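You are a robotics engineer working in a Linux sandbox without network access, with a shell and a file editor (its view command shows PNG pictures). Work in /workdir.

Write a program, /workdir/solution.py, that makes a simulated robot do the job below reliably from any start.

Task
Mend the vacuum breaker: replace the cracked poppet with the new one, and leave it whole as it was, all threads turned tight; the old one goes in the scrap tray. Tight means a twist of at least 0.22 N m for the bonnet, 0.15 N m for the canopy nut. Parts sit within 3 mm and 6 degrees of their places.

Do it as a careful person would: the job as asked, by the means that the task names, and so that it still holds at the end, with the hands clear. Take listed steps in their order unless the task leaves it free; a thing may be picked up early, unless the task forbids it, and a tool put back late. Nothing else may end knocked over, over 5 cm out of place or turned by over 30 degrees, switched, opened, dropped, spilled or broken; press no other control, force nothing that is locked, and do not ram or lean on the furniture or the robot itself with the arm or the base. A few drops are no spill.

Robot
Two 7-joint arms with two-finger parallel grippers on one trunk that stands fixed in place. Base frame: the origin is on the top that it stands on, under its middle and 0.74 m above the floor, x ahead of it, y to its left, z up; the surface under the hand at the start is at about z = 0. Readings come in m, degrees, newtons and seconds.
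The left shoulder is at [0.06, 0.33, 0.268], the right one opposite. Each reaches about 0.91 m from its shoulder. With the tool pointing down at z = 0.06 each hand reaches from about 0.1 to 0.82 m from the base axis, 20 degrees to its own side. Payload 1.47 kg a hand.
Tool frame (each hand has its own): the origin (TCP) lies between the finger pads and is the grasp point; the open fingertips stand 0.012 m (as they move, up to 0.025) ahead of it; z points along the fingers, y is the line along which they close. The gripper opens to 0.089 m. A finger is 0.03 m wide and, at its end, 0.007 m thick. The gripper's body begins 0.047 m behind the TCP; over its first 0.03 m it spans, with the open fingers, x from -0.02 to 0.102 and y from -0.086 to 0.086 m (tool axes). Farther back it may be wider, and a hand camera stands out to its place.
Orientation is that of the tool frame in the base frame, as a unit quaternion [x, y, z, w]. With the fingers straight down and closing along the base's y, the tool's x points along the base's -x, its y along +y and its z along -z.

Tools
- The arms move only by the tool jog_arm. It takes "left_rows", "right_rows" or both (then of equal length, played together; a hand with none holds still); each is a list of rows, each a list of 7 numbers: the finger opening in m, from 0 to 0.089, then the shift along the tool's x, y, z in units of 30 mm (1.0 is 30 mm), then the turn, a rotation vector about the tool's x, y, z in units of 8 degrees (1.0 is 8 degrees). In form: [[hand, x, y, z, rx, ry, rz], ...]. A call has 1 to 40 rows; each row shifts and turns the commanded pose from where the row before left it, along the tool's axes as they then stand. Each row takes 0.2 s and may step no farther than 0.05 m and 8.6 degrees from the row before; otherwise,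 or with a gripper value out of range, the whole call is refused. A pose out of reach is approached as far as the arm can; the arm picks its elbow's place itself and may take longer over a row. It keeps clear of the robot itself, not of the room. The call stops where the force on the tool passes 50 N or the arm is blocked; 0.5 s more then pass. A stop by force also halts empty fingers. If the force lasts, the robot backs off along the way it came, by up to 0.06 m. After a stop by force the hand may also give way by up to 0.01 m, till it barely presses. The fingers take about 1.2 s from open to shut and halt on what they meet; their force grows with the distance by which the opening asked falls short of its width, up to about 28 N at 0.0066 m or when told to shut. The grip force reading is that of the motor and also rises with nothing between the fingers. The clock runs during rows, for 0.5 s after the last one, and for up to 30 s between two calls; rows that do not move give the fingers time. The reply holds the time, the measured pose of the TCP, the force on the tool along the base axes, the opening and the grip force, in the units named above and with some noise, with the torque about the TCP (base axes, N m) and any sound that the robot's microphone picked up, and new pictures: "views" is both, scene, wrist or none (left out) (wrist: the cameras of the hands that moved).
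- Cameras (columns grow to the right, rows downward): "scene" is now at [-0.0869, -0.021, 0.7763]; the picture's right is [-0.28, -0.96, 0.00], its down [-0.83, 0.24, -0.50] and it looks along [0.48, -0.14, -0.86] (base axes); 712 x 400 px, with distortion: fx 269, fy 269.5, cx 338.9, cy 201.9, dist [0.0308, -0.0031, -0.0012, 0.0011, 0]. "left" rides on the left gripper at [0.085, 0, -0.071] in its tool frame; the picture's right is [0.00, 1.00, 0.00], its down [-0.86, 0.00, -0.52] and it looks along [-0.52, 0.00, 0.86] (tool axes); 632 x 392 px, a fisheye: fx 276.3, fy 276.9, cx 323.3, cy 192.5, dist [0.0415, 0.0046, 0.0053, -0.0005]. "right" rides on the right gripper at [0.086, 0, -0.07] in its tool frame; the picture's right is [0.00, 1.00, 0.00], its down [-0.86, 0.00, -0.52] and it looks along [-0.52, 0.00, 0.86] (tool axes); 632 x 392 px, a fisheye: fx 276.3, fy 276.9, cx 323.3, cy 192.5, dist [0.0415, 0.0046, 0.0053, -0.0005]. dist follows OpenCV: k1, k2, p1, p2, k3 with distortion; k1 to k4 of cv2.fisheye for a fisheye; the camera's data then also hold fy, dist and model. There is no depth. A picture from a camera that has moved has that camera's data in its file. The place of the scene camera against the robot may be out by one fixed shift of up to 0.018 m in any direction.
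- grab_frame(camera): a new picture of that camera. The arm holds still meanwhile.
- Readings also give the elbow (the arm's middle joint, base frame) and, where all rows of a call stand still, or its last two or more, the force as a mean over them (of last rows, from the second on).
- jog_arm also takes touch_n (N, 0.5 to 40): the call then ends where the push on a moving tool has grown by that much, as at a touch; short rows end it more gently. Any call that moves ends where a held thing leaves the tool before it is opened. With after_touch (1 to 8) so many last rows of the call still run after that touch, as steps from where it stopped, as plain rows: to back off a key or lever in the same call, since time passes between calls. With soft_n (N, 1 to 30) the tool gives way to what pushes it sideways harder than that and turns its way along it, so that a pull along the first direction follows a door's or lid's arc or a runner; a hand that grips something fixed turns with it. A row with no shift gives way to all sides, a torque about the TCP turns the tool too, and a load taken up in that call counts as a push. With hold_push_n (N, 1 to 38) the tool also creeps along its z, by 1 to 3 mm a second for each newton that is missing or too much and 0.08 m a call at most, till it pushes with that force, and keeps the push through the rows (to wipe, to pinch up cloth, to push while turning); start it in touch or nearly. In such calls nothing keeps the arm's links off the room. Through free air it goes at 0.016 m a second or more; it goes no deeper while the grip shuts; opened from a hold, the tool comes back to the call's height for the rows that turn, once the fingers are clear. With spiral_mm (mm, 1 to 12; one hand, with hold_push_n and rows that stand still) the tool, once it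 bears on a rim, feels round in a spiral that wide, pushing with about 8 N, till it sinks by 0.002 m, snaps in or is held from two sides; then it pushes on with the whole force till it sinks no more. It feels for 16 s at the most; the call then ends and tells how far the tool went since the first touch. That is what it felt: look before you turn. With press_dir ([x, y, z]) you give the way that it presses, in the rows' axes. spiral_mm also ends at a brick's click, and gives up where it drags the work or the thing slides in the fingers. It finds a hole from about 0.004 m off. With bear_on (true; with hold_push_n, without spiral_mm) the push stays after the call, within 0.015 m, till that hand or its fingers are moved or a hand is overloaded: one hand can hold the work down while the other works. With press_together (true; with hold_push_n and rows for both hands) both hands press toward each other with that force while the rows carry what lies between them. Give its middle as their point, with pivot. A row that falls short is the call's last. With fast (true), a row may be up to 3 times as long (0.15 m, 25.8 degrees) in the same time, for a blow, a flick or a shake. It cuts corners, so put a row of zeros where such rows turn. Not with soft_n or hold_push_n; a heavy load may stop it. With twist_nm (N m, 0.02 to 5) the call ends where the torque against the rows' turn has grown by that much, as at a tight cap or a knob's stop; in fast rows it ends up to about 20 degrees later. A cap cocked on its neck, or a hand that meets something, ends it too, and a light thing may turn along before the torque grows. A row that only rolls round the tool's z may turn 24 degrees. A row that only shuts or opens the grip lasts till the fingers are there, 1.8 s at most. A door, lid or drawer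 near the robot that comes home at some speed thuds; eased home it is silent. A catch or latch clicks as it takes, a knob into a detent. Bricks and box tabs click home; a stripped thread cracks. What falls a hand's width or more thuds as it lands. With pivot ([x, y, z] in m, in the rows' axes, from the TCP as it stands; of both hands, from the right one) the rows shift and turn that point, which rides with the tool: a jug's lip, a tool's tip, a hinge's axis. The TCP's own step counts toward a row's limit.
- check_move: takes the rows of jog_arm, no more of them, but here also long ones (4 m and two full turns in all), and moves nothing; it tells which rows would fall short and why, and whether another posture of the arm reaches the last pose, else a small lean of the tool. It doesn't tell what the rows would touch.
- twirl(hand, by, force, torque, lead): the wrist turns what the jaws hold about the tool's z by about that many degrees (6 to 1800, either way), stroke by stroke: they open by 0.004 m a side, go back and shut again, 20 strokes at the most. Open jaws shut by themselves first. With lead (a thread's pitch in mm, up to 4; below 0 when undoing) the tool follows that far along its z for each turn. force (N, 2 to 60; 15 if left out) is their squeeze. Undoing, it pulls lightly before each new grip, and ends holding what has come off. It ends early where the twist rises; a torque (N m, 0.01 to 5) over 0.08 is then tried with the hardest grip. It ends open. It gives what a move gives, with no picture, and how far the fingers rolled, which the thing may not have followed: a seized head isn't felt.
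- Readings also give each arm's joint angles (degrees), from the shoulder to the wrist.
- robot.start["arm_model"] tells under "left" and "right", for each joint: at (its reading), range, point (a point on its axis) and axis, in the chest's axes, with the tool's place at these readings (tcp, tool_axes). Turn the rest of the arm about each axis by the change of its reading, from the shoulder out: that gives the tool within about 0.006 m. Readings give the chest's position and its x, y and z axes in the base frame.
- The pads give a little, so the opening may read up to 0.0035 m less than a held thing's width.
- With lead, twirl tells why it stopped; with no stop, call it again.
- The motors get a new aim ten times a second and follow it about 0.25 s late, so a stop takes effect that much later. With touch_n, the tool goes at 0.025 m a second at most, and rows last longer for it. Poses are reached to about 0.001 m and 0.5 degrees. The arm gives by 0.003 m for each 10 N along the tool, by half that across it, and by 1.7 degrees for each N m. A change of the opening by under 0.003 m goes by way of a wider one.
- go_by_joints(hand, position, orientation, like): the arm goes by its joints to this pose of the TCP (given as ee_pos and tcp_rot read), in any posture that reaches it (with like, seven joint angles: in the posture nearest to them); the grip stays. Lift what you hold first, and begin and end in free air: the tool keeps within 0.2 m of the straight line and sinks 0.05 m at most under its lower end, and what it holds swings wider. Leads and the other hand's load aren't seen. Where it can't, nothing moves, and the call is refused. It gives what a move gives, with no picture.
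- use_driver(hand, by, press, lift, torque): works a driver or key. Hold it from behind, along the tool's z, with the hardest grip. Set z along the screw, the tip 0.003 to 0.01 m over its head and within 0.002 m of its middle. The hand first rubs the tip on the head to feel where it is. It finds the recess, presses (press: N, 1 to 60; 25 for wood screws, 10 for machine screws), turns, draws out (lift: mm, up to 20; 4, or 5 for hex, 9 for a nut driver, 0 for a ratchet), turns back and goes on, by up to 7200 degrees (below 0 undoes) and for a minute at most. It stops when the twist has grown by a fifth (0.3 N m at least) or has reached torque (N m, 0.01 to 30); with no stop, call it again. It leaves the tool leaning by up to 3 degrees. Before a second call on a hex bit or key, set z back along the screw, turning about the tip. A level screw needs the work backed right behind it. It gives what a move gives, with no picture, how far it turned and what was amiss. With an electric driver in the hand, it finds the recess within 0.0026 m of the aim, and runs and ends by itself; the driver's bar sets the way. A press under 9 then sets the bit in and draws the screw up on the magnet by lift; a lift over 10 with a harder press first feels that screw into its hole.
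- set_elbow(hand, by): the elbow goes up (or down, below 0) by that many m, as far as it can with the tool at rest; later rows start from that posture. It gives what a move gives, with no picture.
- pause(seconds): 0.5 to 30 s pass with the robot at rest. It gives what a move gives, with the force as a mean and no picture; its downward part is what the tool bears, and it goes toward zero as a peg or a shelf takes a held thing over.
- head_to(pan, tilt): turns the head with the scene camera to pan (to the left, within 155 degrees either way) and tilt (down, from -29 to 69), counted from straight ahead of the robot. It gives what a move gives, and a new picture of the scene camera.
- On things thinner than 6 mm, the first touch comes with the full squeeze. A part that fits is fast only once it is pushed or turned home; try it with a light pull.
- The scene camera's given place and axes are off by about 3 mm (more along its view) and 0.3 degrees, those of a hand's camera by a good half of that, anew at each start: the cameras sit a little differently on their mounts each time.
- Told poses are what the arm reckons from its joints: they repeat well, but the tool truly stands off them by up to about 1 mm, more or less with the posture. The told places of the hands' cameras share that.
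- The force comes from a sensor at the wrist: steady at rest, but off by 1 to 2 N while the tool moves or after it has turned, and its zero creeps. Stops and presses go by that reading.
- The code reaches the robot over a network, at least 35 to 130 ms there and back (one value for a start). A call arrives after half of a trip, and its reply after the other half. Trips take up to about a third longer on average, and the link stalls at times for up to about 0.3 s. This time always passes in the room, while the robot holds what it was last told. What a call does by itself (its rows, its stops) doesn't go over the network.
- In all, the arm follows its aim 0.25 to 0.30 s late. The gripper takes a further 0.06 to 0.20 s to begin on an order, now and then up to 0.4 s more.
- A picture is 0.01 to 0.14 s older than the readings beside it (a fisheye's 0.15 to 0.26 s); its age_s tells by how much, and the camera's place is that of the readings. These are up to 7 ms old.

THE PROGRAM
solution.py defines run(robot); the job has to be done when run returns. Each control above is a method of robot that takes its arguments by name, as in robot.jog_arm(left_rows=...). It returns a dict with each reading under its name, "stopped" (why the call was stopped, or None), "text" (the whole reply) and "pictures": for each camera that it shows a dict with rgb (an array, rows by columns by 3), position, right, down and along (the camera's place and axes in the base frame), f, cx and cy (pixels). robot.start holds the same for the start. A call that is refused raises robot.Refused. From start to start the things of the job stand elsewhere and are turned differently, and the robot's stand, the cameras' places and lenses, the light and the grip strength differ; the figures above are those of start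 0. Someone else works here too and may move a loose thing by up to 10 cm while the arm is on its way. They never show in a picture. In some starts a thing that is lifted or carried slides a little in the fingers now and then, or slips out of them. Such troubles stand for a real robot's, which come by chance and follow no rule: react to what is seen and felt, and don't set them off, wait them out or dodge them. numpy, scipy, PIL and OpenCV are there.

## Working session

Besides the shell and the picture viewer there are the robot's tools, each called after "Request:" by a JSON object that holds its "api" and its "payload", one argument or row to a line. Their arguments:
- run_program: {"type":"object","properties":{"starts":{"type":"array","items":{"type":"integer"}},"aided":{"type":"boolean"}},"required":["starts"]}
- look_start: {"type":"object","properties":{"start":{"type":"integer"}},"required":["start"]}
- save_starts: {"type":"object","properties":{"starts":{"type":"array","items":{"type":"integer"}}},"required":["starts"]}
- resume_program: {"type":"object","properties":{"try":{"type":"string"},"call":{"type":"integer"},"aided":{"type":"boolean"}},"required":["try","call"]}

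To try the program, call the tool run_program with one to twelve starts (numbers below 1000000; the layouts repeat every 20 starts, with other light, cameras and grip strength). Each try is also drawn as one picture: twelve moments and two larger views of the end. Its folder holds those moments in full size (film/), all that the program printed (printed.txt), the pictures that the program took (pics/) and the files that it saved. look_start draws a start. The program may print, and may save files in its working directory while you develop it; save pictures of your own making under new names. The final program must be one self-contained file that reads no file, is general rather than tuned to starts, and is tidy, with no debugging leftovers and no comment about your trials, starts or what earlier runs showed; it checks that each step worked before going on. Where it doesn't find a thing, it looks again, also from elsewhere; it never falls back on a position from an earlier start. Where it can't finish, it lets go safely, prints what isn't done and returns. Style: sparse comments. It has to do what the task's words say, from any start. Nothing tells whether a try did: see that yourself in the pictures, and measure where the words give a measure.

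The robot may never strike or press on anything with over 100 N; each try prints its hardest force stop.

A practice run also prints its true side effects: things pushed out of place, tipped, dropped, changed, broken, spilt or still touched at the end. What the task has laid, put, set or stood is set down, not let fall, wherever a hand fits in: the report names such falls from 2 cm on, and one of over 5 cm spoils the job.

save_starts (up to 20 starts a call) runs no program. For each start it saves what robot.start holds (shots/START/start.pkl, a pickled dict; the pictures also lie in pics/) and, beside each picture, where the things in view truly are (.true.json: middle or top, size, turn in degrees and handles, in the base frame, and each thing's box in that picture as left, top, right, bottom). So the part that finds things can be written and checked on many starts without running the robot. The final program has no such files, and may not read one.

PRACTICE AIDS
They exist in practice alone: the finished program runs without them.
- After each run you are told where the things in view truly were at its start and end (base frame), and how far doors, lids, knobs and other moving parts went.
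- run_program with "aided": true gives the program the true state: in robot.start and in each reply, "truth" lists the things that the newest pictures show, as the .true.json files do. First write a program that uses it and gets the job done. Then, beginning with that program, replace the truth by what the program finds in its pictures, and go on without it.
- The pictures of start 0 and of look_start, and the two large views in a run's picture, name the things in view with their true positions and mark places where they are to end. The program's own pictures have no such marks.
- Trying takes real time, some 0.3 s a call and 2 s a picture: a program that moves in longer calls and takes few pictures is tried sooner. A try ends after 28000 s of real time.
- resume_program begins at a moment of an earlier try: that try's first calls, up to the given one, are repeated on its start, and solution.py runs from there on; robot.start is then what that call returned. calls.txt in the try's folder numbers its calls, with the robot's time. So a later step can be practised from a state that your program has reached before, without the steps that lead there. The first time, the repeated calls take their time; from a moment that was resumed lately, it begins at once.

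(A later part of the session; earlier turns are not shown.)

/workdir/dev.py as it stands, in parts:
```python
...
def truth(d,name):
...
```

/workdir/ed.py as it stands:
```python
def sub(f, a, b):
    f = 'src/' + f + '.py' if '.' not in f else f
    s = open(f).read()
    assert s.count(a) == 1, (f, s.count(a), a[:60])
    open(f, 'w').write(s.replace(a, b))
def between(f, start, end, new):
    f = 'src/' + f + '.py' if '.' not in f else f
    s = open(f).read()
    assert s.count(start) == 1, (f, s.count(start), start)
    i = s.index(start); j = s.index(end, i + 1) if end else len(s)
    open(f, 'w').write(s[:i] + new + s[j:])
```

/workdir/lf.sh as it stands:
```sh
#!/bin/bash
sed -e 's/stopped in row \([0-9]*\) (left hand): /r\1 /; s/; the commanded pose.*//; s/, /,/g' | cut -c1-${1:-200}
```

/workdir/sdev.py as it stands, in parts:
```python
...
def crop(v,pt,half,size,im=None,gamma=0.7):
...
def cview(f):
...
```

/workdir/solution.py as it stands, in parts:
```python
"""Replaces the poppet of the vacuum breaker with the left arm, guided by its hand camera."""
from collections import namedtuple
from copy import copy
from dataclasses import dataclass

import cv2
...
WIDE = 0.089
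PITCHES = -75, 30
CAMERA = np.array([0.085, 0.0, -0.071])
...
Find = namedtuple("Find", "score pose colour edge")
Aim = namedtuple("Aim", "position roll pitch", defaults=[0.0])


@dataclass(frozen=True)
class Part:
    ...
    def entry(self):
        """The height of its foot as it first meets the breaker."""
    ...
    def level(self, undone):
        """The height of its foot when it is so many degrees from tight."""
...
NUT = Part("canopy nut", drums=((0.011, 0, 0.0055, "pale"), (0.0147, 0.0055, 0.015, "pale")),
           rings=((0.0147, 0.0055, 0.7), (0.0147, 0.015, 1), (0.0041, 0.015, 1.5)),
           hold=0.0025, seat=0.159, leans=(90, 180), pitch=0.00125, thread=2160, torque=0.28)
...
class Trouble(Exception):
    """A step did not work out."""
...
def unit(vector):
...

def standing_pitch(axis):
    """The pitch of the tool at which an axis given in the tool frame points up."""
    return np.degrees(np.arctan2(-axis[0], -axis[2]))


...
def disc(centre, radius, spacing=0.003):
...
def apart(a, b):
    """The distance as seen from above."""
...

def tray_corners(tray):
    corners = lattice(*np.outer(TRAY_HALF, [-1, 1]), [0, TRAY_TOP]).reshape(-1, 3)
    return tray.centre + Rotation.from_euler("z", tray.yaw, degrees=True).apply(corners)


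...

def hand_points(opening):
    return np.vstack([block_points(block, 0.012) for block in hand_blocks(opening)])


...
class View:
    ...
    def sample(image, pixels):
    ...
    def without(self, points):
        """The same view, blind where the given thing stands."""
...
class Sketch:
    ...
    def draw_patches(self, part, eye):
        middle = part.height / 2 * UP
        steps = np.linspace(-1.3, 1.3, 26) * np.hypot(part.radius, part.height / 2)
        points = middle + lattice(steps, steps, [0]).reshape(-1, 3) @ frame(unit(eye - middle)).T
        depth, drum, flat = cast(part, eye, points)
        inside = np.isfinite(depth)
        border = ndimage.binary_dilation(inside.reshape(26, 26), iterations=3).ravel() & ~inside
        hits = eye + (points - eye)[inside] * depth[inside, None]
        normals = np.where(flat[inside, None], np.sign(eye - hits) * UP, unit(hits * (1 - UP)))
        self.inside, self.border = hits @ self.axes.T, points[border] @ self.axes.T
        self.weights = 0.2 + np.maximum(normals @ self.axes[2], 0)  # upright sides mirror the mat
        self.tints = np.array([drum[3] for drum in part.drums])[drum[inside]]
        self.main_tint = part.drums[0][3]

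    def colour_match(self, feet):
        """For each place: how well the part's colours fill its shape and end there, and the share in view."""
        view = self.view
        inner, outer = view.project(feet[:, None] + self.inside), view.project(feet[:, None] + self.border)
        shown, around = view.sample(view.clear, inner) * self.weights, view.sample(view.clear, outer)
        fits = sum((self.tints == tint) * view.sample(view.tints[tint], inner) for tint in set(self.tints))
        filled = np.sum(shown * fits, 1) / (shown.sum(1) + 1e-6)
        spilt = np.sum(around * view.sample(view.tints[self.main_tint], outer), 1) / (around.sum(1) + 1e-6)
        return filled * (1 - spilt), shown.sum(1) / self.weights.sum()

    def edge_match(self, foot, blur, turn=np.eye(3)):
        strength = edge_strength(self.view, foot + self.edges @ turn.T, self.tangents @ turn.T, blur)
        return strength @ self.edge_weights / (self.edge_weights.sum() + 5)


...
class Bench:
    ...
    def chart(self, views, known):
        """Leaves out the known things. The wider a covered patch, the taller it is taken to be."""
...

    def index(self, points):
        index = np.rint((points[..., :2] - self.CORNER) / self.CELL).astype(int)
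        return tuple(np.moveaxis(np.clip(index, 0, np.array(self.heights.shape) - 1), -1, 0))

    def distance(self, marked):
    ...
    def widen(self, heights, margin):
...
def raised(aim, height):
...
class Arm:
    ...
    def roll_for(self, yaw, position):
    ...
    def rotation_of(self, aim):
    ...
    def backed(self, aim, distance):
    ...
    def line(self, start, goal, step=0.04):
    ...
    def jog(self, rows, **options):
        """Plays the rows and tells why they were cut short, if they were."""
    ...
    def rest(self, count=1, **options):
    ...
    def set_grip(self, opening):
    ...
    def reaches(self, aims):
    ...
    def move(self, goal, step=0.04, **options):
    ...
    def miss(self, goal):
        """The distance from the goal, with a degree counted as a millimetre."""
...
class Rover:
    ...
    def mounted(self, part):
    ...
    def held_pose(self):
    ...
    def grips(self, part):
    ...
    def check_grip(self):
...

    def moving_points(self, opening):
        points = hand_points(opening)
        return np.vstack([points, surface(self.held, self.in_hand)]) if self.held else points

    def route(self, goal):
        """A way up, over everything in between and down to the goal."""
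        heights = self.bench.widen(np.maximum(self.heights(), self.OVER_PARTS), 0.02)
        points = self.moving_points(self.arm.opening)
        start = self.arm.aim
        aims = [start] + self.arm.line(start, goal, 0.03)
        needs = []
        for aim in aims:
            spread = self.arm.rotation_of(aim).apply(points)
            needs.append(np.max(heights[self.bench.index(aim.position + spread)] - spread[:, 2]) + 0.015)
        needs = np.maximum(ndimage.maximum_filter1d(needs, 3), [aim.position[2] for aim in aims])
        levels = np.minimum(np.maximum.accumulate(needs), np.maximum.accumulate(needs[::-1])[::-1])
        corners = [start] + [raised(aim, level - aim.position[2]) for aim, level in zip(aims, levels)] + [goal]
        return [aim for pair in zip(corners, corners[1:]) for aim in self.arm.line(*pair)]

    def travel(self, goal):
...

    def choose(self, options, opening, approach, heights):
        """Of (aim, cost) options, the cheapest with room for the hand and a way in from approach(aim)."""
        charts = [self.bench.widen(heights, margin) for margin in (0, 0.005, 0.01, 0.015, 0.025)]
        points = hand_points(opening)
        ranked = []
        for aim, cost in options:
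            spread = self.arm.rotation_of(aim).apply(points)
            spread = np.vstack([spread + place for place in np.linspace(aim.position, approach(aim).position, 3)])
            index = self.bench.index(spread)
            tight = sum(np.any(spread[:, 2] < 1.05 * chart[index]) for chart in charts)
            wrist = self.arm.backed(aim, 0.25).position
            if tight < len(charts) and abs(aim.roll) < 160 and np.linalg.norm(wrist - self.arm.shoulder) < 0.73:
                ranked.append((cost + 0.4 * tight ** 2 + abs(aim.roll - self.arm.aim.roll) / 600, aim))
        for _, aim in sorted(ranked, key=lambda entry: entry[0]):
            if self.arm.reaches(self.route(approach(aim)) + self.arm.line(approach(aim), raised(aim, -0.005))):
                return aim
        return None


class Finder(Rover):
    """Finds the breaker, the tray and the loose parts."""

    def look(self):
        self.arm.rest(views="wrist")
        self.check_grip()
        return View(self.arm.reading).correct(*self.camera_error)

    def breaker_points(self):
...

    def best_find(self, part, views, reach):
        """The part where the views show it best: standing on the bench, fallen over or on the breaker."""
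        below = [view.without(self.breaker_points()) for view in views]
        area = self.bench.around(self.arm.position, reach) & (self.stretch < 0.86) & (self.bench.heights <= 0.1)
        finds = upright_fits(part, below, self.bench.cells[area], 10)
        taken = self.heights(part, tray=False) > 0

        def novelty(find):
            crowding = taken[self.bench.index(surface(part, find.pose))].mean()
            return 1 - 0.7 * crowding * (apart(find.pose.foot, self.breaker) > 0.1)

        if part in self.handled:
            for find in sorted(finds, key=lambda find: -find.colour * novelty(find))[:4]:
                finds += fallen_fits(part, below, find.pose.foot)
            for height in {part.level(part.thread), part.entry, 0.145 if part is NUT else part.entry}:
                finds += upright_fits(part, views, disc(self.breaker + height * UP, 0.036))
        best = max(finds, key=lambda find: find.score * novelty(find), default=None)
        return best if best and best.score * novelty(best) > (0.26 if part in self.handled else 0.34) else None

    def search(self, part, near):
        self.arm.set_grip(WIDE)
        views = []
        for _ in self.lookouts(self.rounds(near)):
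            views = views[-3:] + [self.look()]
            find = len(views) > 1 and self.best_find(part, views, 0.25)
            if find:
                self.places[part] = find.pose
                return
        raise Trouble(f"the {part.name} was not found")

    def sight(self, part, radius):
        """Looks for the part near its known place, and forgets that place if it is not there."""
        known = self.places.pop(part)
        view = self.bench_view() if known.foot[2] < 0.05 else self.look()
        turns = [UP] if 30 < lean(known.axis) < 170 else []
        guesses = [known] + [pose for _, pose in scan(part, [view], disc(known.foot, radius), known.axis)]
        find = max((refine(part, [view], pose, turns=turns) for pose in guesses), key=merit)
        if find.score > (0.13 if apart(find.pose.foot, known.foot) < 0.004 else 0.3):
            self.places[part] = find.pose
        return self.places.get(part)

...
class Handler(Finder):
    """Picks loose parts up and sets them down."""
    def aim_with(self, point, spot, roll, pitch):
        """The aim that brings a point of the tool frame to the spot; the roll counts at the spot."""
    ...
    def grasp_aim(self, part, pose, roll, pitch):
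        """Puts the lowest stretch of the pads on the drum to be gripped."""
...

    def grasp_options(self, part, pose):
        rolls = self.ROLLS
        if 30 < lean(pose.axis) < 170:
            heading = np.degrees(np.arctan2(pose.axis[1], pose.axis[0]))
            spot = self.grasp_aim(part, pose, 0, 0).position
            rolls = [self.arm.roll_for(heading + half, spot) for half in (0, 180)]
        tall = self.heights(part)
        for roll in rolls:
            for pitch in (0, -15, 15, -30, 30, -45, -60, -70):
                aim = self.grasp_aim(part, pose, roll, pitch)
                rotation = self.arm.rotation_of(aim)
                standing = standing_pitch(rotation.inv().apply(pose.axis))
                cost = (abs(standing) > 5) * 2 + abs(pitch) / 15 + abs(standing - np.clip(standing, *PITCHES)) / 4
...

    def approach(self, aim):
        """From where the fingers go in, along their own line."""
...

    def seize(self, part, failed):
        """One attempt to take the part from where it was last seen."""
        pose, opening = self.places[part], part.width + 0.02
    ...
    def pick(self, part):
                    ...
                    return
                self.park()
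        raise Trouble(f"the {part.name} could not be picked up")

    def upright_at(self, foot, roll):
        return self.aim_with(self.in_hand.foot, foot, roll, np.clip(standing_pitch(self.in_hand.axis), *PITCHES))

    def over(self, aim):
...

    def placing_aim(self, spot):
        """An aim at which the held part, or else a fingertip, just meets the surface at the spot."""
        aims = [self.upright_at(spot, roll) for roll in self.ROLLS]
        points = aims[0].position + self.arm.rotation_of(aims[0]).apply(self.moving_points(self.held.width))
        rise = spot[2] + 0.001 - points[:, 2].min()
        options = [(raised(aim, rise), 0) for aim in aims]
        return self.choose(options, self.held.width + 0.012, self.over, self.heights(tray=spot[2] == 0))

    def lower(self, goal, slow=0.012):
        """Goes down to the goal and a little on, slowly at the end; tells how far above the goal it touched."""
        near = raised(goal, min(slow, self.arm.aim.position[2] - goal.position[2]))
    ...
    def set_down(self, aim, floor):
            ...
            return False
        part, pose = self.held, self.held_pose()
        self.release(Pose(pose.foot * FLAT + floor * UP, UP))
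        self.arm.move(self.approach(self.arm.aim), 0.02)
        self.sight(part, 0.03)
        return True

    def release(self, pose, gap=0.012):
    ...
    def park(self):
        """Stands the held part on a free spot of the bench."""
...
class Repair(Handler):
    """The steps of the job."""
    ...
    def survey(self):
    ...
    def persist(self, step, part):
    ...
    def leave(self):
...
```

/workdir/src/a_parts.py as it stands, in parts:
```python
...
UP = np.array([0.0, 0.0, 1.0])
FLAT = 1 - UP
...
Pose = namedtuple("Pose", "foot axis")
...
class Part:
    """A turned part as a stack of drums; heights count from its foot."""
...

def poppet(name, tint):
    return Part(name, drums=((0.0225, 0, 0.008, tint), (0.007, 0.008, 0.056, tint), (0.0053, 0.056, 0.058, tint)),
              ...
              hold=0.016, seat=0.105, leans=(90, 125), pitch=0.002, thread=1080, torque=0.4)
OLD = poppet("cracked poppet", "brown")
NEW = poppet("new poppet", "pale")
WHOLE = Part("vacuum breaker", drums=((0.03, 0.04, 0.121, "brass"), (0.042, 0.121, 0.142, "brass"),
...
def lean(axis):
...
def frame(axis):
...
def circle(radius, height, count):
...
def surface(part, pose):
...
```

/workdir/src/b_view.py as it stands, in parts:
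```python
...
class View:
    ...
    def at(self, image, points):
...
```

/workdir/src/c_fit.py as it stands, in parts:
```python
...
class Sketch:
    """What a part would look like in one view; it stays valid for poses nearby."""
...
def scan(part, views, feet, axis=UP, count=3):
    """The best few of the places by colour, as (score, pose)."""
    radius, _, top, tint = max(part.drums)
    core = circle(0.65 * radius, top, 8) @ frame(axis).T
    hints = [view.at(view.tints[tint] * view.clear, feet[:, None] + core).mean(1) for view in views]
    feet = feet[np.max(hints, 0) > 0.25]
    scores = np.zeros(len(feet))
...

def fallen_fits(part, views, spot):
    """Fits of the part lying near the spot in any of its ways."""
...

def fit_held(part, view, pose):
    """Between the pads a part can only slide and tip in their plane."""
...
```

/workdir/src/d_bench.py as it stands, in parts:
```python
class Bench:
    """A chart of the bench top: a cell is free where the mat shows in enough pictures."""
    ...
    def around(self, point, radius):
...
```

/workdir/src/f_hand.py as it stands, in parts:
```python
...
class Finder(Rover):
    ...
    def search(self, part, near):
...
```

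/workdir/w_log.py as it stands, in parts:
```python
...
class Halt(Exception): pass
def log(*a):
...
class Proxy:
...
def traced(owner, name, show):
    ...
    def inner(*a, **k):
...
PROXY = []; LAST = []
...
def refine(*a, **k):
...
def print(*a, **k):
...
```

```bash
cd /workdir; cp solution.py backup_014_dev.py; cat src/*.py > backup_014.py; for s in 9 16 18; do echo == $s; grep -B5 -A1 -m1 'not in the fingers' runs/014_start$s/log.txt | ./lf.sh 210; grep -E 'best_find' runs/014_start$s/log.txt | tail -n +2 | head -8| ./lf.sh 260;  done
```

```text
== 9
187 371.2 bon pick.seize.move [0.2004,-0.1258,0.0373] q7 -70.3 F [0.0,0.3,0.2] Tz 0.01 o 0.0751   
188 372.0 bon pick.seize.sight.bench_view.look.rest [0.2005,-0.1257,0.0375] q7 -70.3 F [0.03,0.21,0.13] Tz 0.0 o 0.0751   
   # sight bonnet mid [ 0.1994 -0.1256  0.034 ] lean 0 err [-0.6  0.4  0. ] tilt 0 (0.44 c0.76 e0.48 [ 0.199 -0.126  0.   ] l0) cpu 0.2
189 374.2 bon pick.seize.set_grip.rest [0.2005,-0.1258,0.0376] q7 -70.2 F [0.04,0.17,0.26] Tz 0.0 o 0.0558   
190 376.2 bon pick.seize.move [0.1999,-0.1261,0.11] q7 -78.2 F [0.0,0.2,0.0] Tz 0.0 o 0.0  bon:[0.202,-0.12,0.034],6,0 STOP r5 the held thing left the tool
   ! Trying again: the bonnet is not in the fingers.
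191 377.2 bon withdraw.set_grip.rest [0.1999,-0.1261,0.11] q7 -78.2 F [0.0,0.17,-0.05] Tz 0.0 o 0.0061   
   # best_find new poppet mid [0.377  0.0174 0.029 ] lean 0 err [-0.   0.4  0. ] tilt 0 s0.41 c0.87 e0.40 (0.41 c0.87 e0.40 [0.377 0.017 0.   ] l0) (0.26 c0.69 e0.31 [0.19  0.107 0.   ] l0) (0.17 c0.47 e0.27 [ 0.182 -0.123  0.   ] l0) (0.15 c0.66 e0.19 [0.375 
   # best_find bonnet mid [ 0.2016 -0.1192  0.034 ] lean 0 err [-0.4  0.8  0. ] tilt 0 s0.49 c0.89 e0.47 (0.49 c0.89 e0.47 [ 0.202 -0.119  0.   ] l0) (0.30 c0.80 e0.31 [ 0.215 -0.109  0.042] l125) (0.29 c0.79 e0.31 [ 0.204 -0.102  0.042] l125) (0.25 c0.76 e0.2
== 16
222 436.9 can pick.seize.move [0.2717,-0.2252,0.0515] q7 -94.1 F [-0.3,0.1,-0.3] Tz 0.0 o 0.0461   
223 437.7 can pick.seize.sight.bench_view.look.rest [0.2719,-0.2253,0.0519] q7 -94.1 F [-0.45,0.0,-0.22] Tz -0.01 o 0.0461   
   # sight canopy mid [ 0.2718 -0.2251  0.019 ] lean 0 err [-0.2 -0.1  0. ] tilt 0 (0.67 c0.92 e0.62 [ 0.272 -0.225  0.   ] l0) cpu 0.2
224 439.2 can pick.seize.set_grip.rest [0.2717,-0.2252,0.0517] q7 -93.8 F [0.15,0.26,0.1] Tz -0.02 o 0.0256   
225 440.8 can pick.seize.move [0.2717,-0.2258,0.111] q7 -95.2 F [-0.1,-0.1,-0.2] Tz 0.01 o 0.0179  can:[0.274,-0.228,0.023],-105,1  
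   ! Trying again: the canopy is not in the fingers.
226 442.2 can withdraw.set_grip.rest [0.2717,-0.2259,0.1109] q7 -95.2 F [-0.19,-0.09,-0.12] Tz 0.01 o 0.0237  can:[0.272,-0.233,0.019],-105,0  
   # best_find canopy mid [ 0.2718 -0.2332  0.019 ] lean 0 err [-0.2 -0.2  0. ] tilt 0 s0.53 c0.95 e0.48 (0.53 c0.95 e0.48 [ 0.272 -0.233  0.   ] l0) (0.39 c0.82 e0.40 [ 0.266 -0.23   0.039] l149) (0.39 c0.82 e0.40 [ 0.265 -0.231  0.039] l149) (0.38 c0.81 e0.4
== 18
   # sight new poppet mid [ 0.4177 -0.2587  0.029 ] lean 0 err [-0.3  0.3  0. ] tilt 0 (0.58 c0.85 e0.58 [ 0.418 -0.259  0.   ] l0) cpu 0.2
155 311.8 new pick.seize.set_grip.rest [0.4179,-0.2585,0.0655] q7 7.5 F [-0.07,0.01,0.08] Tz 0.01 o 0.0136  new:[0.418,-0.258,0.029],-91,0  
156 313.2 new pick.seize.move [0.4178,-0.2584,0.1107] q7 7.0 F [0.5,-0.1,0.0] Tz 0.01 o 0.0136  new:[0.418,-0.258,0.074],-91,0  
157 315.2 new insert.travel [0.4185,-0.1546,0.1948] q7 6.7 F [-0.5,-0.2,-0.3] Tz -0.01 o 0.0  new:[0.462,-0.294,0.015],-141,108 STOP r8 the held thing left the tool
158 316.8 new insert.travel.rest [0.4189,-0.1554,0.1953] q7 6.7 F [-0.36,-0.06,-0.06] Tz 0.0 o 0.0   
   ! Trying again: the new poppet is not in the fingers.
159 318.0 new withdraw.set_grip.rest [0.4189,-0.1554,0.1953] q7 6.7 F [-0.38,-0.06,0.05] Tz 0.0 o 0.0059   
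   # best_find new poppet NONE truth ([0.462,-0.294,0.015],108) (0.38 c0.53 e0.56 [ 0.278 -0.025  0.   ] l0) (0.23 c0.61 e0.31 [ 0.226 -0.145  0.   ] l0) (0.20 c0.55 e0.28 [ 0.518 -0.349  0.   ] l0) (0.19 c0.54 e0.28 [ 0.518 -0.352  0.   ] l0) cpu 1.5
   # best_find new poppet NONE truth ([0.462,-0.294,0.015],108) (0.25 c0.47 e0.41 [ 0.279 -0.025  0.   ] l0) (0.20 c0.52 e0.30 [ 0.229 -0.141  0.   ] l0) (0.18 c0.59 e0.24 [ 0.238 -0.143  0.024] l108) (0.17 c0.55 e0.24 [ 0.439 -0.033  0.   ] l0) cpu 2.1
   # best_find new poppet NONE truth ([0.462,-0.294,0.015],108) (0.16 c0.53 e0.24 [ 0.237 -0.145  0.024] l108) (0.16 c0.51 e0.24 [ 0.429 -0.032  0.024] l108) (0.16 c0.51 e0.24 [ 0.422 -0.043  0.024] l108) (0.15 c0.52 e0.23 [ 0.426 -0.04   0.024] l108) cpu 2.7
   # best_find new poppet NONE truth ([0.462,-0.294,0.015],108) (0.39 c0.69 e0.47 [0.265 0.095 0.024] l108) (0.39 c0.70 e0.46 [0.264 0.095 0.024] l108) (0.37 c0.70 e0.43 [0.264 0.095 0.024] l108) (0.34 c0.70 e0.40 [0.264 0.095 0.024] l108) cpu 2.7
   # best_find new poppet NONE truth ([0.462,-0.294,0.015],108) (0.38 c0.71 e0.44 [0.265 0.095 0.024] l108) (0.38 c0.71 e0.44 [0.265 0.095 0.024] l108) (0.38 c0.71 e0.44 [0.265 0.095 0.024] l108) (0.36 c0.68 e0.44 [0.265 0.095 0.024] l108) cpu 2.8
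   # best_find new poppet mid [0.4367 0.112  0.015 ] lean 108 err [-25.3 406.   -0. ] tilt 108 s0.60 c0.81 e0.63 (0.60 c0.81 e0.63 [0.421 0.089 0.024] l108) (0.58 c0.81 e0.61 [0.421 0.089 0.024] l108) (0.46 c0.79 e0.49 [0.422 0.088 0.024] l108) (0.44 c0.72 e0.
   # best_find new poppet NONE truth ([0.462,-0.294,0.015],108) (0.37 c0.69 e0.44 [0.424 0.091 0.024] l108) (0.32 c0.70 e0.38 [0.423 0.09  0.024] l108) (0.31 c0.71 e0.36 [0.423 0.091 0.024] l108) (0.30 c0.44 e0.51 [ 0.278 -0.025  0.   ] l0) cpu 1.6
   # best_find new poppet NONE truth ([0.462,-0.294,0.015],108) (0.21 c0.56 e0.29 [0.418 0.113 0.   ] l0) (0.19 c0.55 e0.27 [ 0.226 -0.148  0.   ] l0) (0.18 c0.59 e0.25 [0.431 0.108 0.   ] l0) (0.16 c0.59 e0.22 [ 0.24  -0.141  0.024] l108) cpu 2.4
```

```bash
cd /workdir && cat sdev.py; ls runs/014_start18/v*search.png | head -20 | tr '\n' ' '; python mont.py m.png 2 1 - - $(ls runs/014_start18/v*search.png | head -4); grep -E 'lookouts.travel|check left' runs/014_start18/log.txt | sed -n 4,22p | ./lf.sh 170
```

```text
from dev import *
import glob,time
for _f in sorted(glob.glob('/workdir/src/*.py')): exec(compile(open(_f).read(),_f,'exec'))
def view(f,shift=None):
    d=load(f); r=dict(d['r'],pictures={'left':d['pic']}); v=View(r); v.d=d; v.name=f; v.fisheye=True
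    if shift is None: shift=d.get('shift',np.zeros(3))
    v.p=np.array(r['left_ee_pos']); return v.correct(shift,0)
PARTS={'nut':NUT,'can':CANOPY,'bon':BONNET,'old':OLD,'new':NEW}
def tpose(v,part):
    t=truth(v.d,part.name)
    if t is None or t['tilt']>8: return None
    return Pose(np.array(t['centre'])-part.height/2*UP,UP)
def crop(v,pt,half,size,im=None,gamma=0.7):
    uv=v.project(pt); r=int(half/np.linalg.norm(pt-v.origin)*v.focal[0]); k=size/(2*r)
    M=np.array([[k,0,size/2-k*uv[0]],[0,k,size/2-k*uv[1]]])
    if im is None: im=(255*(v.rgb/255)**gamma).astype(np.uint8)
    return cv2.warpAffine(im,M,(size,size),flags=cv2.INTER_CUBIC),(lambda p: v.project(p)@M[:,:2].T+M[:,2])
import os,re
CAL=pickle.load(open('/workdir/cal.pkl','rb')) if os.path.exists('/workdir/cal.pkl') else {}
def cview(f):
    f=f[:-4] if f.endswith('.png') else f; d=os.path.dirname(f)
    if d not in CAL:
        v=view(f); v.origin=v.origin+v.d.get('offset',0)*v.fisheye; return v
    a,sh=CAL[d]; v=view(f,sh)
    if v.fisheye: v.origin=v.origin+(a.round(2)-[0,0.003,0]-a)
    return v
runs/014_start18/v164_new_pick-search.png runs/014_start18/v167_new_pick-search.png runs/014_start18/v170_new_pick-search.png runs/014_start18/v173_new_pick-search.png runs/014_start18/v176_new_pick-search.png runs/014_start18/v179_new_pick-search.png runs/014_start18/v182_new_pick-search.png runs/014_start18/v189_new_pick-search.png runs/014_start18/v192_new_pick-search.png runs/014_start18/v195_new_pick-search.png runs/014_start18/v198_new_pick-search.png runs/014_start18/v201_new_pick-search.png runs/014_start18/v204_new_pick-search.png runs/014_start18/v207_new_pick-search.png runs/014_start18/v210_new_pick-search.png runs/014_start18/v213_new_pick-search.png runs/014_start18/v216_new_pick-search.png runs/014_start18/v219_new_pick-search.png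 runs/014_start18/v222_new_pick-search.png runs/014_start18/v225_new_pick-search.png 163 326.1 new pick.search.lookouts.travel [0.4209,-0.1555,0.2212] q7 120.7 F [0.01,0.53,0.19] Tz 0.02 o 0.0887   
166 331.5 new pick.search.lookouts.travel [0.4206,-0.1557,0.2205] q7 6.1 F [0.12,0.1,-0.14] Tz 0.01 o 0.0887   
169 338.3 new pick.search.lookouts.travel [0.4204,-0.1555,0.2208] q7 -107.6 F [-0.1,1.09,1.8] Tz -0.03 o 0.0887   
172 343.5 new pick.search.lookouts.travel [0.2803,-0.1252,0.2207] q7 -113.4 F [-0.82,1.24,1.8] Tz -0.02 o 0.0887   
175 351.6 new pick.search.lookouts.travel [0.2802,-0.1259,0.2205] q7 4.6 F [0.35,0.15,-0.07] Tz 0.01 o 0.0887   
178 359.7 new pick.search.lookouts.travel [0.2807,-0.1258,0.2211] q7 123.0 F [0.38,0.07,0.01] Tz 0.0 o 0.0887   
181 365.6 new pick.search.lookouts.travel [0.42,-0.0752,0.2199] q7 124.1 F [1.02,0.1,-0.06] Tz 0.0 o 0.0887   
188 377.0 new pick.search.lookouts.travel [0.4202,-0.0751,0.2202] q7 123.9 F [0.1,-0.44,-0.17] Tz 0.0 o 0.0883   
191 382.4 new pick.search.lookouts.travel [0.4203,-0.0751,0.2203] q7 6.9 F [0.13,-0.17,0.07] Tz 0.0 o 0.0883   
194 389.3 new pick.search.lookouts.travel [0.42,-0.0749,0.2207] q7 -107.4 F [-0.34,0.64,1.65] Tz -0.05 o 0.0887   
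197 394.9 new pick.search.lookouts.travel [0.2802,-0.1253,0.2212] q7 -109.2 F [-0.92,0.71,2.08] Tz -0.05 o 0.0883   
200 403.3 new pick.search.lookouts.travel [0.2806,-0.125,0.2206] q7 5.8 F [0.06,0.0,0.19] Tz -0.01 o 0.0883   
203 411.5 new pick.search.lookouts.travel [0.2802,-0.1251,0.2204] q7 123.9 F [0.0,-0.27,0.32] Tz 0.0 o 0.0883   
206 417.5 new pick.search.lookouts.travel [0.4004,-0.1996,0.2198] q7 129.3 F [0.17,-0.4,0.57] Tz -0.01 o 0.0887   
209 425.8 new pick.search.lookouts.travel [0.4004,-0.2004,0.2209] q7 15.8 F [0.07,0.07,0.22] Tz 0.01 o 0.0887   
212 433.9 new pick.search.lookouts.travel [0.4004,-0.1999,0.2205] q7 -97.7 F [-0.63,0.93,1.92] Tz -0.03 o 0.0887   
215 440.0 new pick.search.lookouts.travel [0.2397,-0.2648,0.2209] q7 -96.5 F [-0.96,0.56,2.33] Tz -0.05 o 0.0887   
218 448.3 new pick.search.lookouts.travel [0.2401,-0.2651,0.2208] q7 16.6 F [-0.28,-0.02,0.76] Tz -0.01 o 0.0883   
221 456.4 new pick.search.lookouts.travel [0.24,-0.2651,0.221] q7 129.9 F [-0.17,-0.27,0.2] Tz -0.01 o 0.0883   
```

View /workdir/m.png

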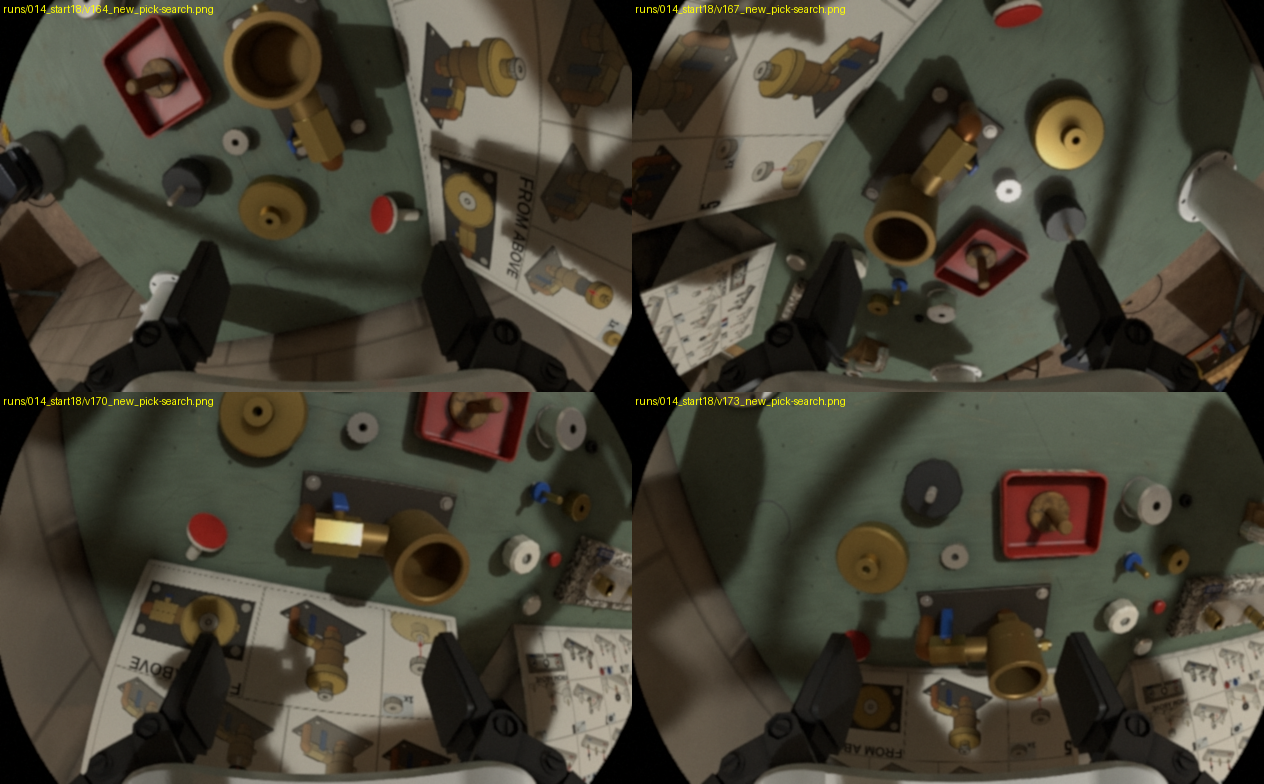

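```bash
cd /workdir && python - <<'EOF'
from ed import *
between('a_parts', 'def poppet', 'NUT = ', '''def poppet(name, tint, seal):
    return Part(name, drums=((0.0225, 0.003, 0.008, tint), (0.007, 0.008, 0.056, tint), (0.0053, 0.056, 0.058, tint),
                             (0.0215, 0, 0.003, seal)),
                rings=((0.0215, 0, 0.7), (0.0225, 0.003, 0.5), (0.0225, 0.008, 1), (0.007, 0.056, 0.7), (0.0053, 0.058, 0.7)),
                hold=0.04, seat=0.075, leans=(108,))


''')
sub('a_parts', '"cracked poppet", "brown")', '"cracked poppet", "brown", "black")')
sub('a_parts', '"new poppet", "pale")', '"new poppet", "pale", "red")')
sub('c_fit', '''    radius, _, top, tint = max(part.drums)
    core = circle(0.65 * radius, top, 8) @ frame(axis).T
    hints = [view.at(view.tints[tint] * view.clear, feet[:, None] + core).mean(1) for view in views]
''', '''    radius, _, top, _ = max(part.drums)
    core = circle(0.65 * radius, top, 8) @ frame(axis).T
    hints = [view.at(np.max([view.tints[drum[3]] for drum in part.drums], 0) * view.clear, feet[:, None] + core).mean(1)
             for view in views]
''')
between('c_fit', 'def fallen_fits', 'def fit_held', '''def fallen_poses(part):
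    """The ways in which the part can lie, with its middle over the origin."""
    for angle in part.leans:
        for heading in range(0, 360 if angle < 180 else 1, 20):
            axis = Rotation.from_euler("yz", [angle, heading], degrees=True).apply(UP)
            points = surface(part, Pose(np.zeros(3), axis))
            yield Pose(-points.mean(0) * FLAT - points[:, 2].min() * UP, axis)


def fit_resting(part, views, pose):
    return refine(part, views, pose, turns=[UP] if 10 < lean(pose.axis) < 170 else [])


def fit_free(part, views, pose):
    return refine(part, views, pose, np.eye(3), frame(pose.axis).T[:2], 3.0)


''')
EOF
cat > t20.py <<'EOF'
from sdev import *
vs=[cview(f) for f in sorted(glob.glob('runs/014_start18/v*search.png'))[:3]]
b=Bench(); cells=b.cells[b.around(vs[0].p,0.25)]
t=time.time()
g=[x for r in fallen_poses(NEW) for x in scan(NEW,vs,cells+r.foot,r.axis,4)]
print(time.time()-t); g.sort(key=lambda x:-x[0])
for s,p in g[:6]:
    f=fit_resting(NEW,vs,p); print(round(s,2),p.foot.round(3),p.axis.round(2),'->',round(f.score,2),f.pose.foot.round(4),f.pose.axis.round(2))
f=max((fit_resting(NEW,vs,p) for s,p in g[:6]),key=merit); f2=fit_free(NEW,vs,f.pose); print(f,f2,lean(f2.pose.axis),f.pose.foot+f.pose.axis*0.029)
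ims=[]
for draw in (0,1):
  for v in vs:
    im,pr=crop(v,f.pose.foot+f.pose.axis*0.02,0.05,330)
    if draw:
        for q in pr(f.pose.foot+Sketch(NEW,f.pose,v).edges): cv2.circle(im,tuple(int(round(x)) for x in q),1,(0,255,255),-1)
    ims.append(im)
Image.fromarray(np.vstack([np.hstack(ims[:3]),np.hstack(ims[3:])])).save('m.png')
EOF
python t20.py
```

```text
7.770486831665039
0.75 [ 0.442 -0.275  0.024] [ 0.73 -0.61 -0.31] -> 0.53 [ 0.4421 -0.2773  0.024 ] [ 0.74 -0.6  -0.31]
0.66 [0.308 0.009 0.024] [-0.17  0.94 -0.31] -> 0.14 [0.2998 0.0088 0.024 ] [ 0.21  0.93 -0.31]
0.66 [0.308 0.011 0.024] [-0.48  0.82 -0.31] -> 0.17 [0.3129 0.0049 0.024 ] [-0.79  0.53 -0.31]
0.64 [ 0.261 -0.065  0.024] [-0.95  0.   -0.31] -> 0.22 [ 0.2612 -0.0614  0.024 ] [-0.94  0.16 -0.31]
0.62 [0.293 0.014 0.024] [-0.17  0.94 -0.31] -> 0.14 [0.3014 0.005  0.024 ] [-0.38  0.87 -0.31]
0.61 [0.313 0.01  0.024] [-0.73  0.61 -0.31] -> 0.2 [0.3128 0.0056 0.024 ] [-0.8   0.52 -0.31]
Find(score=np.float64(0.5330484541612088), pose=Pose(foot=array([ 0.4421, -0.2773,  0.024 ]), axis=array([ 0.7359, -0.6024, -0.309 ])), colour=np.float64(0.8150098802864157), edge=np.float64(0.5523761622036446)) Find(score=np.float64(0.6229675100644425), pose=Pose(foot=array([ 0.442 , -0.2773,  0.0239]), axis=array([ 0.7366, -0.6083, -0.2957])), colour=np.float64(0.7994044195144793), edge=np.float64(0.6561666422229475)) 107.19884041272816 [ 0.4635 -0.2948  0.015 ]
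```

View /workdir/m.png

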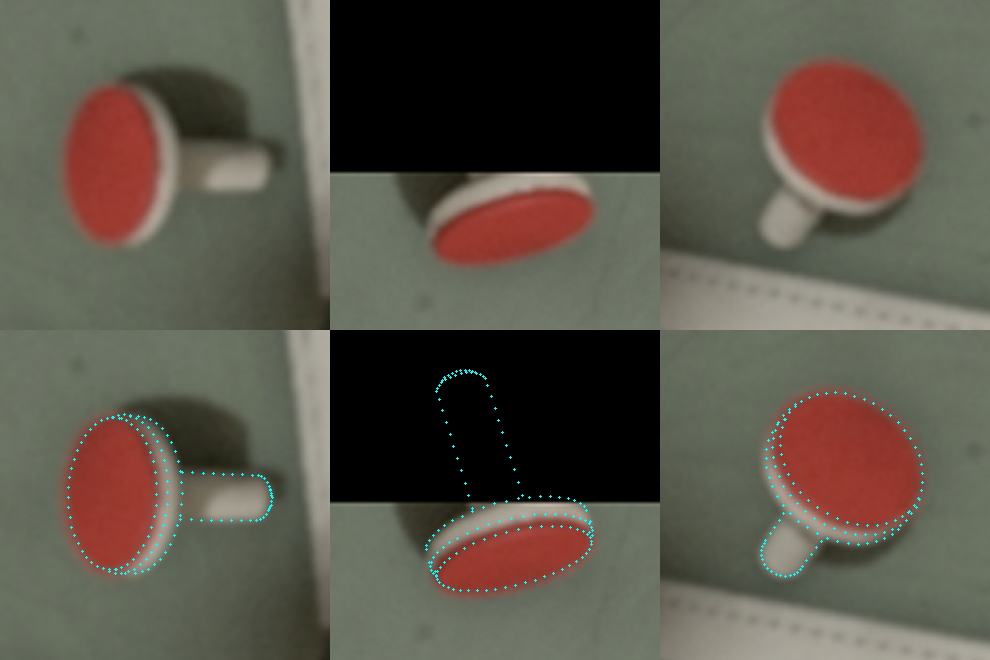

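```bash
cd /workdir && python - <<'EOF'
from ed import *
between('a_parts', 'def poppet', 'NUT = ', '''def poppet(name, tint, seal):
    drums = (0.0225, 0.001, 0.008, tint), (0.007, 0.008, 0.056, tint), (0.0053, 0.056, 0.058, tint), (0.0215, 0, 0.001, seal)
    rings = (0.0215, 0, 0.4), (0.0225, 0.001, 0.4), (0.0225, 0.008, 1), (0.007, 0.056, 0.7), (0.0053, 0.058, 0.7)
    return Part(name, drums, rings, hold=0.04, seat=0.075, leans=(108,))


''')
sub('a_parts', '''Aim = namedtuple("Aim", "position roll pitch", defaults=[0.0])
''', '''Aim = namedtuple("Aim", "position roll pitch", defaults=[0.0])
Option = namedtuple("Option", "aim opening cost by_rim", defaults=[0, False])
''')
sub('a_parts', "from dataclasses import dataclass\n", "from dataclasses import dataclass, replace\nfrom functools import lru_cache\n")
sub('a_parts', "def hand_points(opening):", "@lru_cache(maxsize=16)\ndef hand_points(opening):")
sub('a_parts', '''def standing_pitch(axis):''', '''def on_its_side(pose):
    return 30 < lean(pose.axis) < 170


def standing_pitch(axis):''')
sub('a_parts', '''def tray_corners(tray):''', '''def rim_of(part, pose):
    """For a part on its side: an upright stand-in for gripping the crest of its rim, and the pose of that."""
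    length = max(top for radius, _, top, _ in part.drums if radius == part.radius)
    crest = pose.foot + pose.axis * length / 2 + (part.radius - 0.006) * unit(UP - pose.axis[2] * pose.axis)
    drums = (part.height, 0, 0.002, None), (length / 2, 0, crest[2] + 0.006, None)
    return replace(part, drums=drums, hold=crest[2] - 0.006), Pose(crest * FLAT, UP)


def tray_corners(tray):''')
sub('c_fit', '''        self.main_tint = part.drums[0][3]
''', '')
between('c_fit', '        fits = sum((self.tints', '    def edge_match', '''        filled = spilt = 0
        for tint in set(self.tints):
            own = self.tints == tint
            filled += np.sum(shown[:, own] * view.sample(view.tints[tint], inner[:, own]), 1)
            spilt += np.average(own, weights=self.weights) * np.sum(around * view.sample(view.tints[tint], outer), 1)
        match = filled / (shown.sum(1) + 1e-6) * (1 - spilt / (around.sum(1) + 1e-6))
        return match, shown.sum(1) / self.weights.sum()

''')
between('f_hand', '    def choose', 'class Finder', '''    def choose(self, options, approach, heights):
        """The cheapest option with room for the hand and a way in from approach(aim)."""
        charts = [self.bench.widen(heights, margin) for margin in (0, 0.005, 0.01, 0.015, 0.025)]
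        ranked = []
        for option in options:
            aim = option.aim
            spread = self.arm.rotation_of(aim).apply(hand_points(option.opening))
            spread = np.vstack([spread + place for place in np.linspace(aim.position, approach(aim).position, 3)])
            index = self.bench.index(spread)
            tight = sum(np.any(spread[:, 2] < 1.05 * chart[index]) for chart in charts)
            wrist = self.arm.backed(aim, 0.25).position
            if tight < len(charts) and abs(aim.roll) < 160 and np.linalg.norm(wrist - self.arm.shoulder) < 0.73:
                ranked.append((option.cost + 0.4 * tight ** 2 + abs(aim.roll - self.arm.aim.roll) / 600, option))
        for _, option in sorted(ranked, key=lambda entry: entry[0]):
            near = approach(option.aim)
            if self.arm.reaches(self.route(near) + self.arm.line(near, raised(option.aim, -0.005))):
                return option
        return None


''')
between('f_hand', '    def best_find', '    def search(', '''    def guesses(self, part, views, reach):
        """Where the colours suggest the part: standing on the bench or, once handled, fallen or on the breaker."""
        below = [view.without(self.breaker_points()) for view in views]
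        area = self.bench.around(self.arm.position, reach) & (self.stretch < 0.86) & (self.bench.heights <= 0.1)
        yield from ((*guess, below) for guess in scan(part, below, self.bench.cells[area], UP, 10))
        if part in self.handled:
            for foot, axis in fallen_poses(part):
                yield from ((*guess, below) for guess in scan(part, below, self.bench.cells[area] + foot, axis, 6))
            for height in {part.level(part.thread), part.entry, 0.145 if part is NUT else part.entry}:
                yield from ((*guess, views) for guess in scan(part, views, disc(self.breaker + height * UP, 0.036)))

    def best_find(self, part, views, reach):
        taken = (self.heights(part, tray=False) > 0) & ~self.bench.patch(self.breaker)

        def novelty(pose):
            return 1 - 0.9 * taken[self.bench.index(surface(part, pose)[::7])].mean() * (pose.foot[2] < 0.06)

        finds, kinds = [], Counter()
        for _, pose, seen in sorted(self.guesses(part, views, reach), key=lambda guess: -guess[0] * novelty(guess[1])):
            kind = round(pose.foot[2], 3)
            kinds[kind] += 1
            if kinds[kind] <= 8:
                find = fit_resting(part, seen, pose)
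                finds.append((find.score * novelty(find.pose), find, seen))
        if part in self.handled:
            for _, find, seen in sorted(finds, key=lambda entry: -entry[0])[:3]:
                find = fit_free(part, seen, find.pose)
                finds.append((0.8 * find.score * novelty(find.pose), find, seen))
        worth, find, _ = max(finds, key=lambda entry: entry[0], default=(0, None, None))
        return find if worth > 0.28 else None

''')
sub('a_parts', "from collections import namedtuple", "from collections import Counter, namedtuple")
sub('d_bench', '''    def index(self, points):''', '''    def patch(self, point):
        """The covered cells that hang together round the point."""
        labels = ndimage.label(((self.heights > 0) | self.around(point, 0.045)) & self.around(point, 0.13))[0]
        return labels == labels[self.index(point)]

    def index(self, points):''')
sub('f_hand', '''        turns = [UP] if 30 < lean(known.axis) < 170 else []
''', '')
sub('f_hand', "refine(part, [view], pose, turns=turns)", "fit_resting(part, [view], pose)")
between('f_hand', '    def grasp_options', '    def approach', '''    def grasp_aims(self, part, pose, heading=None):
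        rolls = self.ROLLS
        if heading is not None:
            spot = self.grasp_aim(part, pose, 0, 0).position
            rolls = [self.arm.roll_for(heading + half, spot) for half in (0, 180)]
        return [self.grasp_aim(part, pose, roll, pitch) for roll in rolls for pitch in (0, -15, 15, -30, 30, -45, -60, -70)]

    def grasp_options(self, part, pose):
        """Cheapest are those from which the part can be stood upright."""
        heading = np.degrees(np.arctan2(pose.axis[1], pose.axis[0])) if on_its_side(pose) else None
        for aim in self.grasp_aims(part, pose, heading):
            standing = standing_pitch(self.arm.rotation_of(aim).inv().apply(pose.axis))
            cost = (abs(standing) > 5) * 2 + abs(aim.pitch) / 15 + abs(standing - np.clip(standing, *PITCHES)) / 4
            yield Option(aim, part.width + 0.02, cost)
            yield Option(aim, part.width + 0.01, cost + 2)
        if on_its_side(pose):
            rim, place = rim_of(part, pose)
            for aim in self.grasp_aims(rim, place, heading + 90):
                yield Option(aim, rim.width + 0.02, 12 + abs(aim.pitch) / 15, True)

    def plan_grasp(self, part, tried):
        """Shuns grasps that were tried before and those where something hides the part from the camera."""
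        pose, heights, options = self.places[part], self.heights(part), []
        for option in self.grasp_options(part, pose):
            aim = option.aim
            ray = np.linspace(pose.foot, self.approach(aim).position + self.arm.rotation_of(aim).apply(CAMERA), 20)[3:]
            hidden = np.any(ray[:, 2] < heights[self.bench.index(ray)] - 0.01)
            repeats = sum(abs(aim.roll - other.roll) < 40 and apart(aim.position, other.position) < 0.02 for other in tried)
            options.append(option._replace(cost=option.cost + 3 * hidden + 4 * repeats))
        option = self.choose(options, self.approach, heights)
        if option is None:
            self.places.pop(part)
            raise Trouble(f"the hand cannot get at the {part.name}")
        tried.append(option.aim)
        return option

''')
between('f_hand', '    def seize', '    def upright_at', '''    def seize(self, part, option):
        """One attempt to take the part from where it was last seen."""
        known = self.places[part]
        self.arm.set_grip(option.opening)
        self.travel(self.approach(option.aim))
        seen = self.sight(part, 0.12)
        if seen is None or apart(seen.foot, known.foot) > 0.008 or seen.axis @ known.axis < 0.99:
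            return False
        grasp = option.aim._replace(position=option.aim.position + seen.foot - known.foot)
        self.arm.move(raised(self.approach(grasp), 0.001))
        self.arm.move(grasp, 0.005, touch_n=4)
        pose = self.sight(part, 0.012)
        if pose is not None and apart(pose.foot, seen.foot) < 0.005 and self.arm.miss(grasp) < 0.004:
            shape, pose = rim_of(part, pose) if option.by_rim else (part, pose)
            self.places.pop(part)
            self.handled.add(part)
            self.arm.set_grip(0)
            if self.grips(shape):
                self.hold(shape, pose)
                self.arm.move(self.approach(grasp), 0.015)
                self.check_grip()
                return True
            self.arm.set_grip(option.opening)
        self.arm.move(self.approach(grasp), 0.02)
        return False

    def pick(self, part):
        """Takes the part straight from above, after standing it on a better spot if need be."""
        tried = []
        for _ in range(8):
            if part not in self.places:
                self.search(part, self.arm.position)
            if self.mounted(part):
                return
            if self.seize(part, self.plan_grasp(part, tried)):
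                shape = self.held
                if shape is part and abs(standing_pitch(self.in_hand.axis)) < 5:
                    return
                self.park()
                self.places.pop(shape)
        raise Trouble(f"the {part.name} could not be picked up")

''')
between('f_hand', '    def placing_aim', '    def lower', '''    def placing_aim(self, spot):
        """An aim at which the held part, or else a fingertip, just meets the surface at the spot."""
        aims = [self.upright_at(spot, roll) for roll in self.ROLLS]
        points = aims[0].position + self.arm.rotation_of(aims[0]).apply(self.moving_points())
        rise = spot[2] + 0.001 - points[:, 2].min()
        options = [Option(raised(aim, rise), self.held.width + 0.012) for aim in aims]
        option = self.choose(options, self.over, self.heights(tray=spot[2] == 0))
        return option and option.aim

''')
sub('f_hand', '''    def moving_points(self, opening):
        points = hand_points(opening)''', '''    def moving_points(self):
        points = hand_points(self.arm.opening)''')
sub('f_hand', "self.moving_points(self.arm.opening)", "self.moving_points()")
sub('f_hand', '''        part, pose = self.held, self.held_pose()
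        self.release(Pose(pose.foot * FLAT + floor * UP, UP))
        self.arm.move(self.approach(self.arm.aim), 0.02)
        self.sight(part, 0.03)
''', '''        self.release(Pose(self.held_pose().foot * FLAT + floor * UP, UP))
        self.arm.move(self.approach(self.arm.aim), 0.02)
''')
sub('g_job', '''        else:
            self.park()

''', '''        else:
            self.park()
            self.sight(part, 0.03)

''')
EOF
cat >> w_log.py <<'EOF'
traced(Handler, 'plan_grasp', lambda o, *a: (o.aim.position, round(o.aim.roll), o.aim.pitch, round(o.opening, 3), round(o.cost, 1), o.by_rim))
traced(Handler, 'placing_aim', lambda o, s, p: (p, o and (round(o.roll), round(o.pitch))))
EOF
cat src/*.py w_log.py > solution.py && python -c "import solution"; sed -n '156,160p' runs/014_start18/calls.txt
```

```text
156 313.2 s jog_arm
157 315.2 s jog_arm
158 316.8 s jog_arm
159 318.0 s jog_arm
160 319.9 s jog_arm
```

```bash
cd /workdir && cat > w_drop.py <<'EOF'
LIMIT = 1500
RNG = np.random.default_rng()
def let_fall(job):
    arm = job.arm; part = job.held
    arm.grip = min(arm.opening + 0.03, WIDE); arm.rest(); arm.rest(8)
    log('   ! DROPPED', part.name, PROXY[0].truth.get(part.name, {}).get('centre'), PROXY[0].truth.get(part.name, {}).get('tilt'))
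def topple(job, home, pitches, radius=0.07, height=(0.035, 0.05)):
    part = job.held; arm = job.arm
    room = job.bench.distance(job.heights() > 0)
    for _ in range(60):
        spot = home + np.append(RNG.uniform(-radius, radius, 2), RNG.uniform(*height))
        if room[job.bench.index(spot)] < part.radius + 0.006: continue
        aim = job.aim_with(job.in_hand.foot, spot, RNG.uniform(-150, 150), RNG.uniform(*pitches))
        if job.choose([Option(aim, 0.05)], job.over, job.heights()): break
    else: raise Halt('no spot')
    job.travel(job.over(aim)); arm.move(aim, 0.02)
    let_fall(job); job.held = None
    arm.move(job.over(aim), 0.02)
def work_a(self):
    self.survey()
    home = self.places[NEW].foot
    self.pick(NEW)
    for i in range(6):
        topple(self, home, (-72, -55))
        t = self.arm.reading['time_s']
        try: self.persist(lambda part: self.held and self.park() or self.pick(part), NEW)
        except Trouble as e: print('FAILED', i, e); break
        log('   ! RECOVERED', i, round(self.arm.reading['time_s'] - t), PROXY[0].truth[NEW.name]['tilt'])
        if self.arm.reading['time_s'] > 600: break
    self.leave()
if MODE == 'a': Repair.work = work_a
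if MODE == 'b':
    DONE = set()
    _take_off, _seize = Repair.take_off, Handler.seize
    def fumble(job, tilt, rise):
        arm = job.arm; part = job.held; start = arm.aim
        d = RNG.uniform(0, 2 * np.pi); a = RNG.uniform(0, tilt); n = int(a / 7) + 1
        rows = [[0.0, 0, 0, 0, float(np.cos(d) * a / n / 8), float(np.sin(d) * a / n / 8), 0]] * n
        arm.move(raised(start, rise))
        arm.jog(rows); let_fall(job)
        arm.jog([[float(arm.grip), 0, 0, 0, -r[4], -r[5], 0] for r in rows]); arm.move(raised(start, 0.03)); arm.set_grip(0); job.check_grip()
    def take_off(self, part):
        _take_off(self, part)
        if ('t', part) not in DONE:
            DONE.add(('t', part))
            if RNG.random() < P_TOP: fumble(self, 8, 0)
    def seize(self, part, option):
        ok = _seize(self, part, option)
        if ok and ('s', part) not in DONE and NEW in self.handled:
            DONE.add(('s', part))
            if RNG.random() < P_BENCH: fumble(self, 30, -0.01)
        return ok
    Repair.take_off, Handler.seize = take_off, seize
EOF
(cat src/*.py w_log.py; echo "MODE='a'"; cat w_drop.py) > solution.py && python -c "import solution"
```

```text
(no output)
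```

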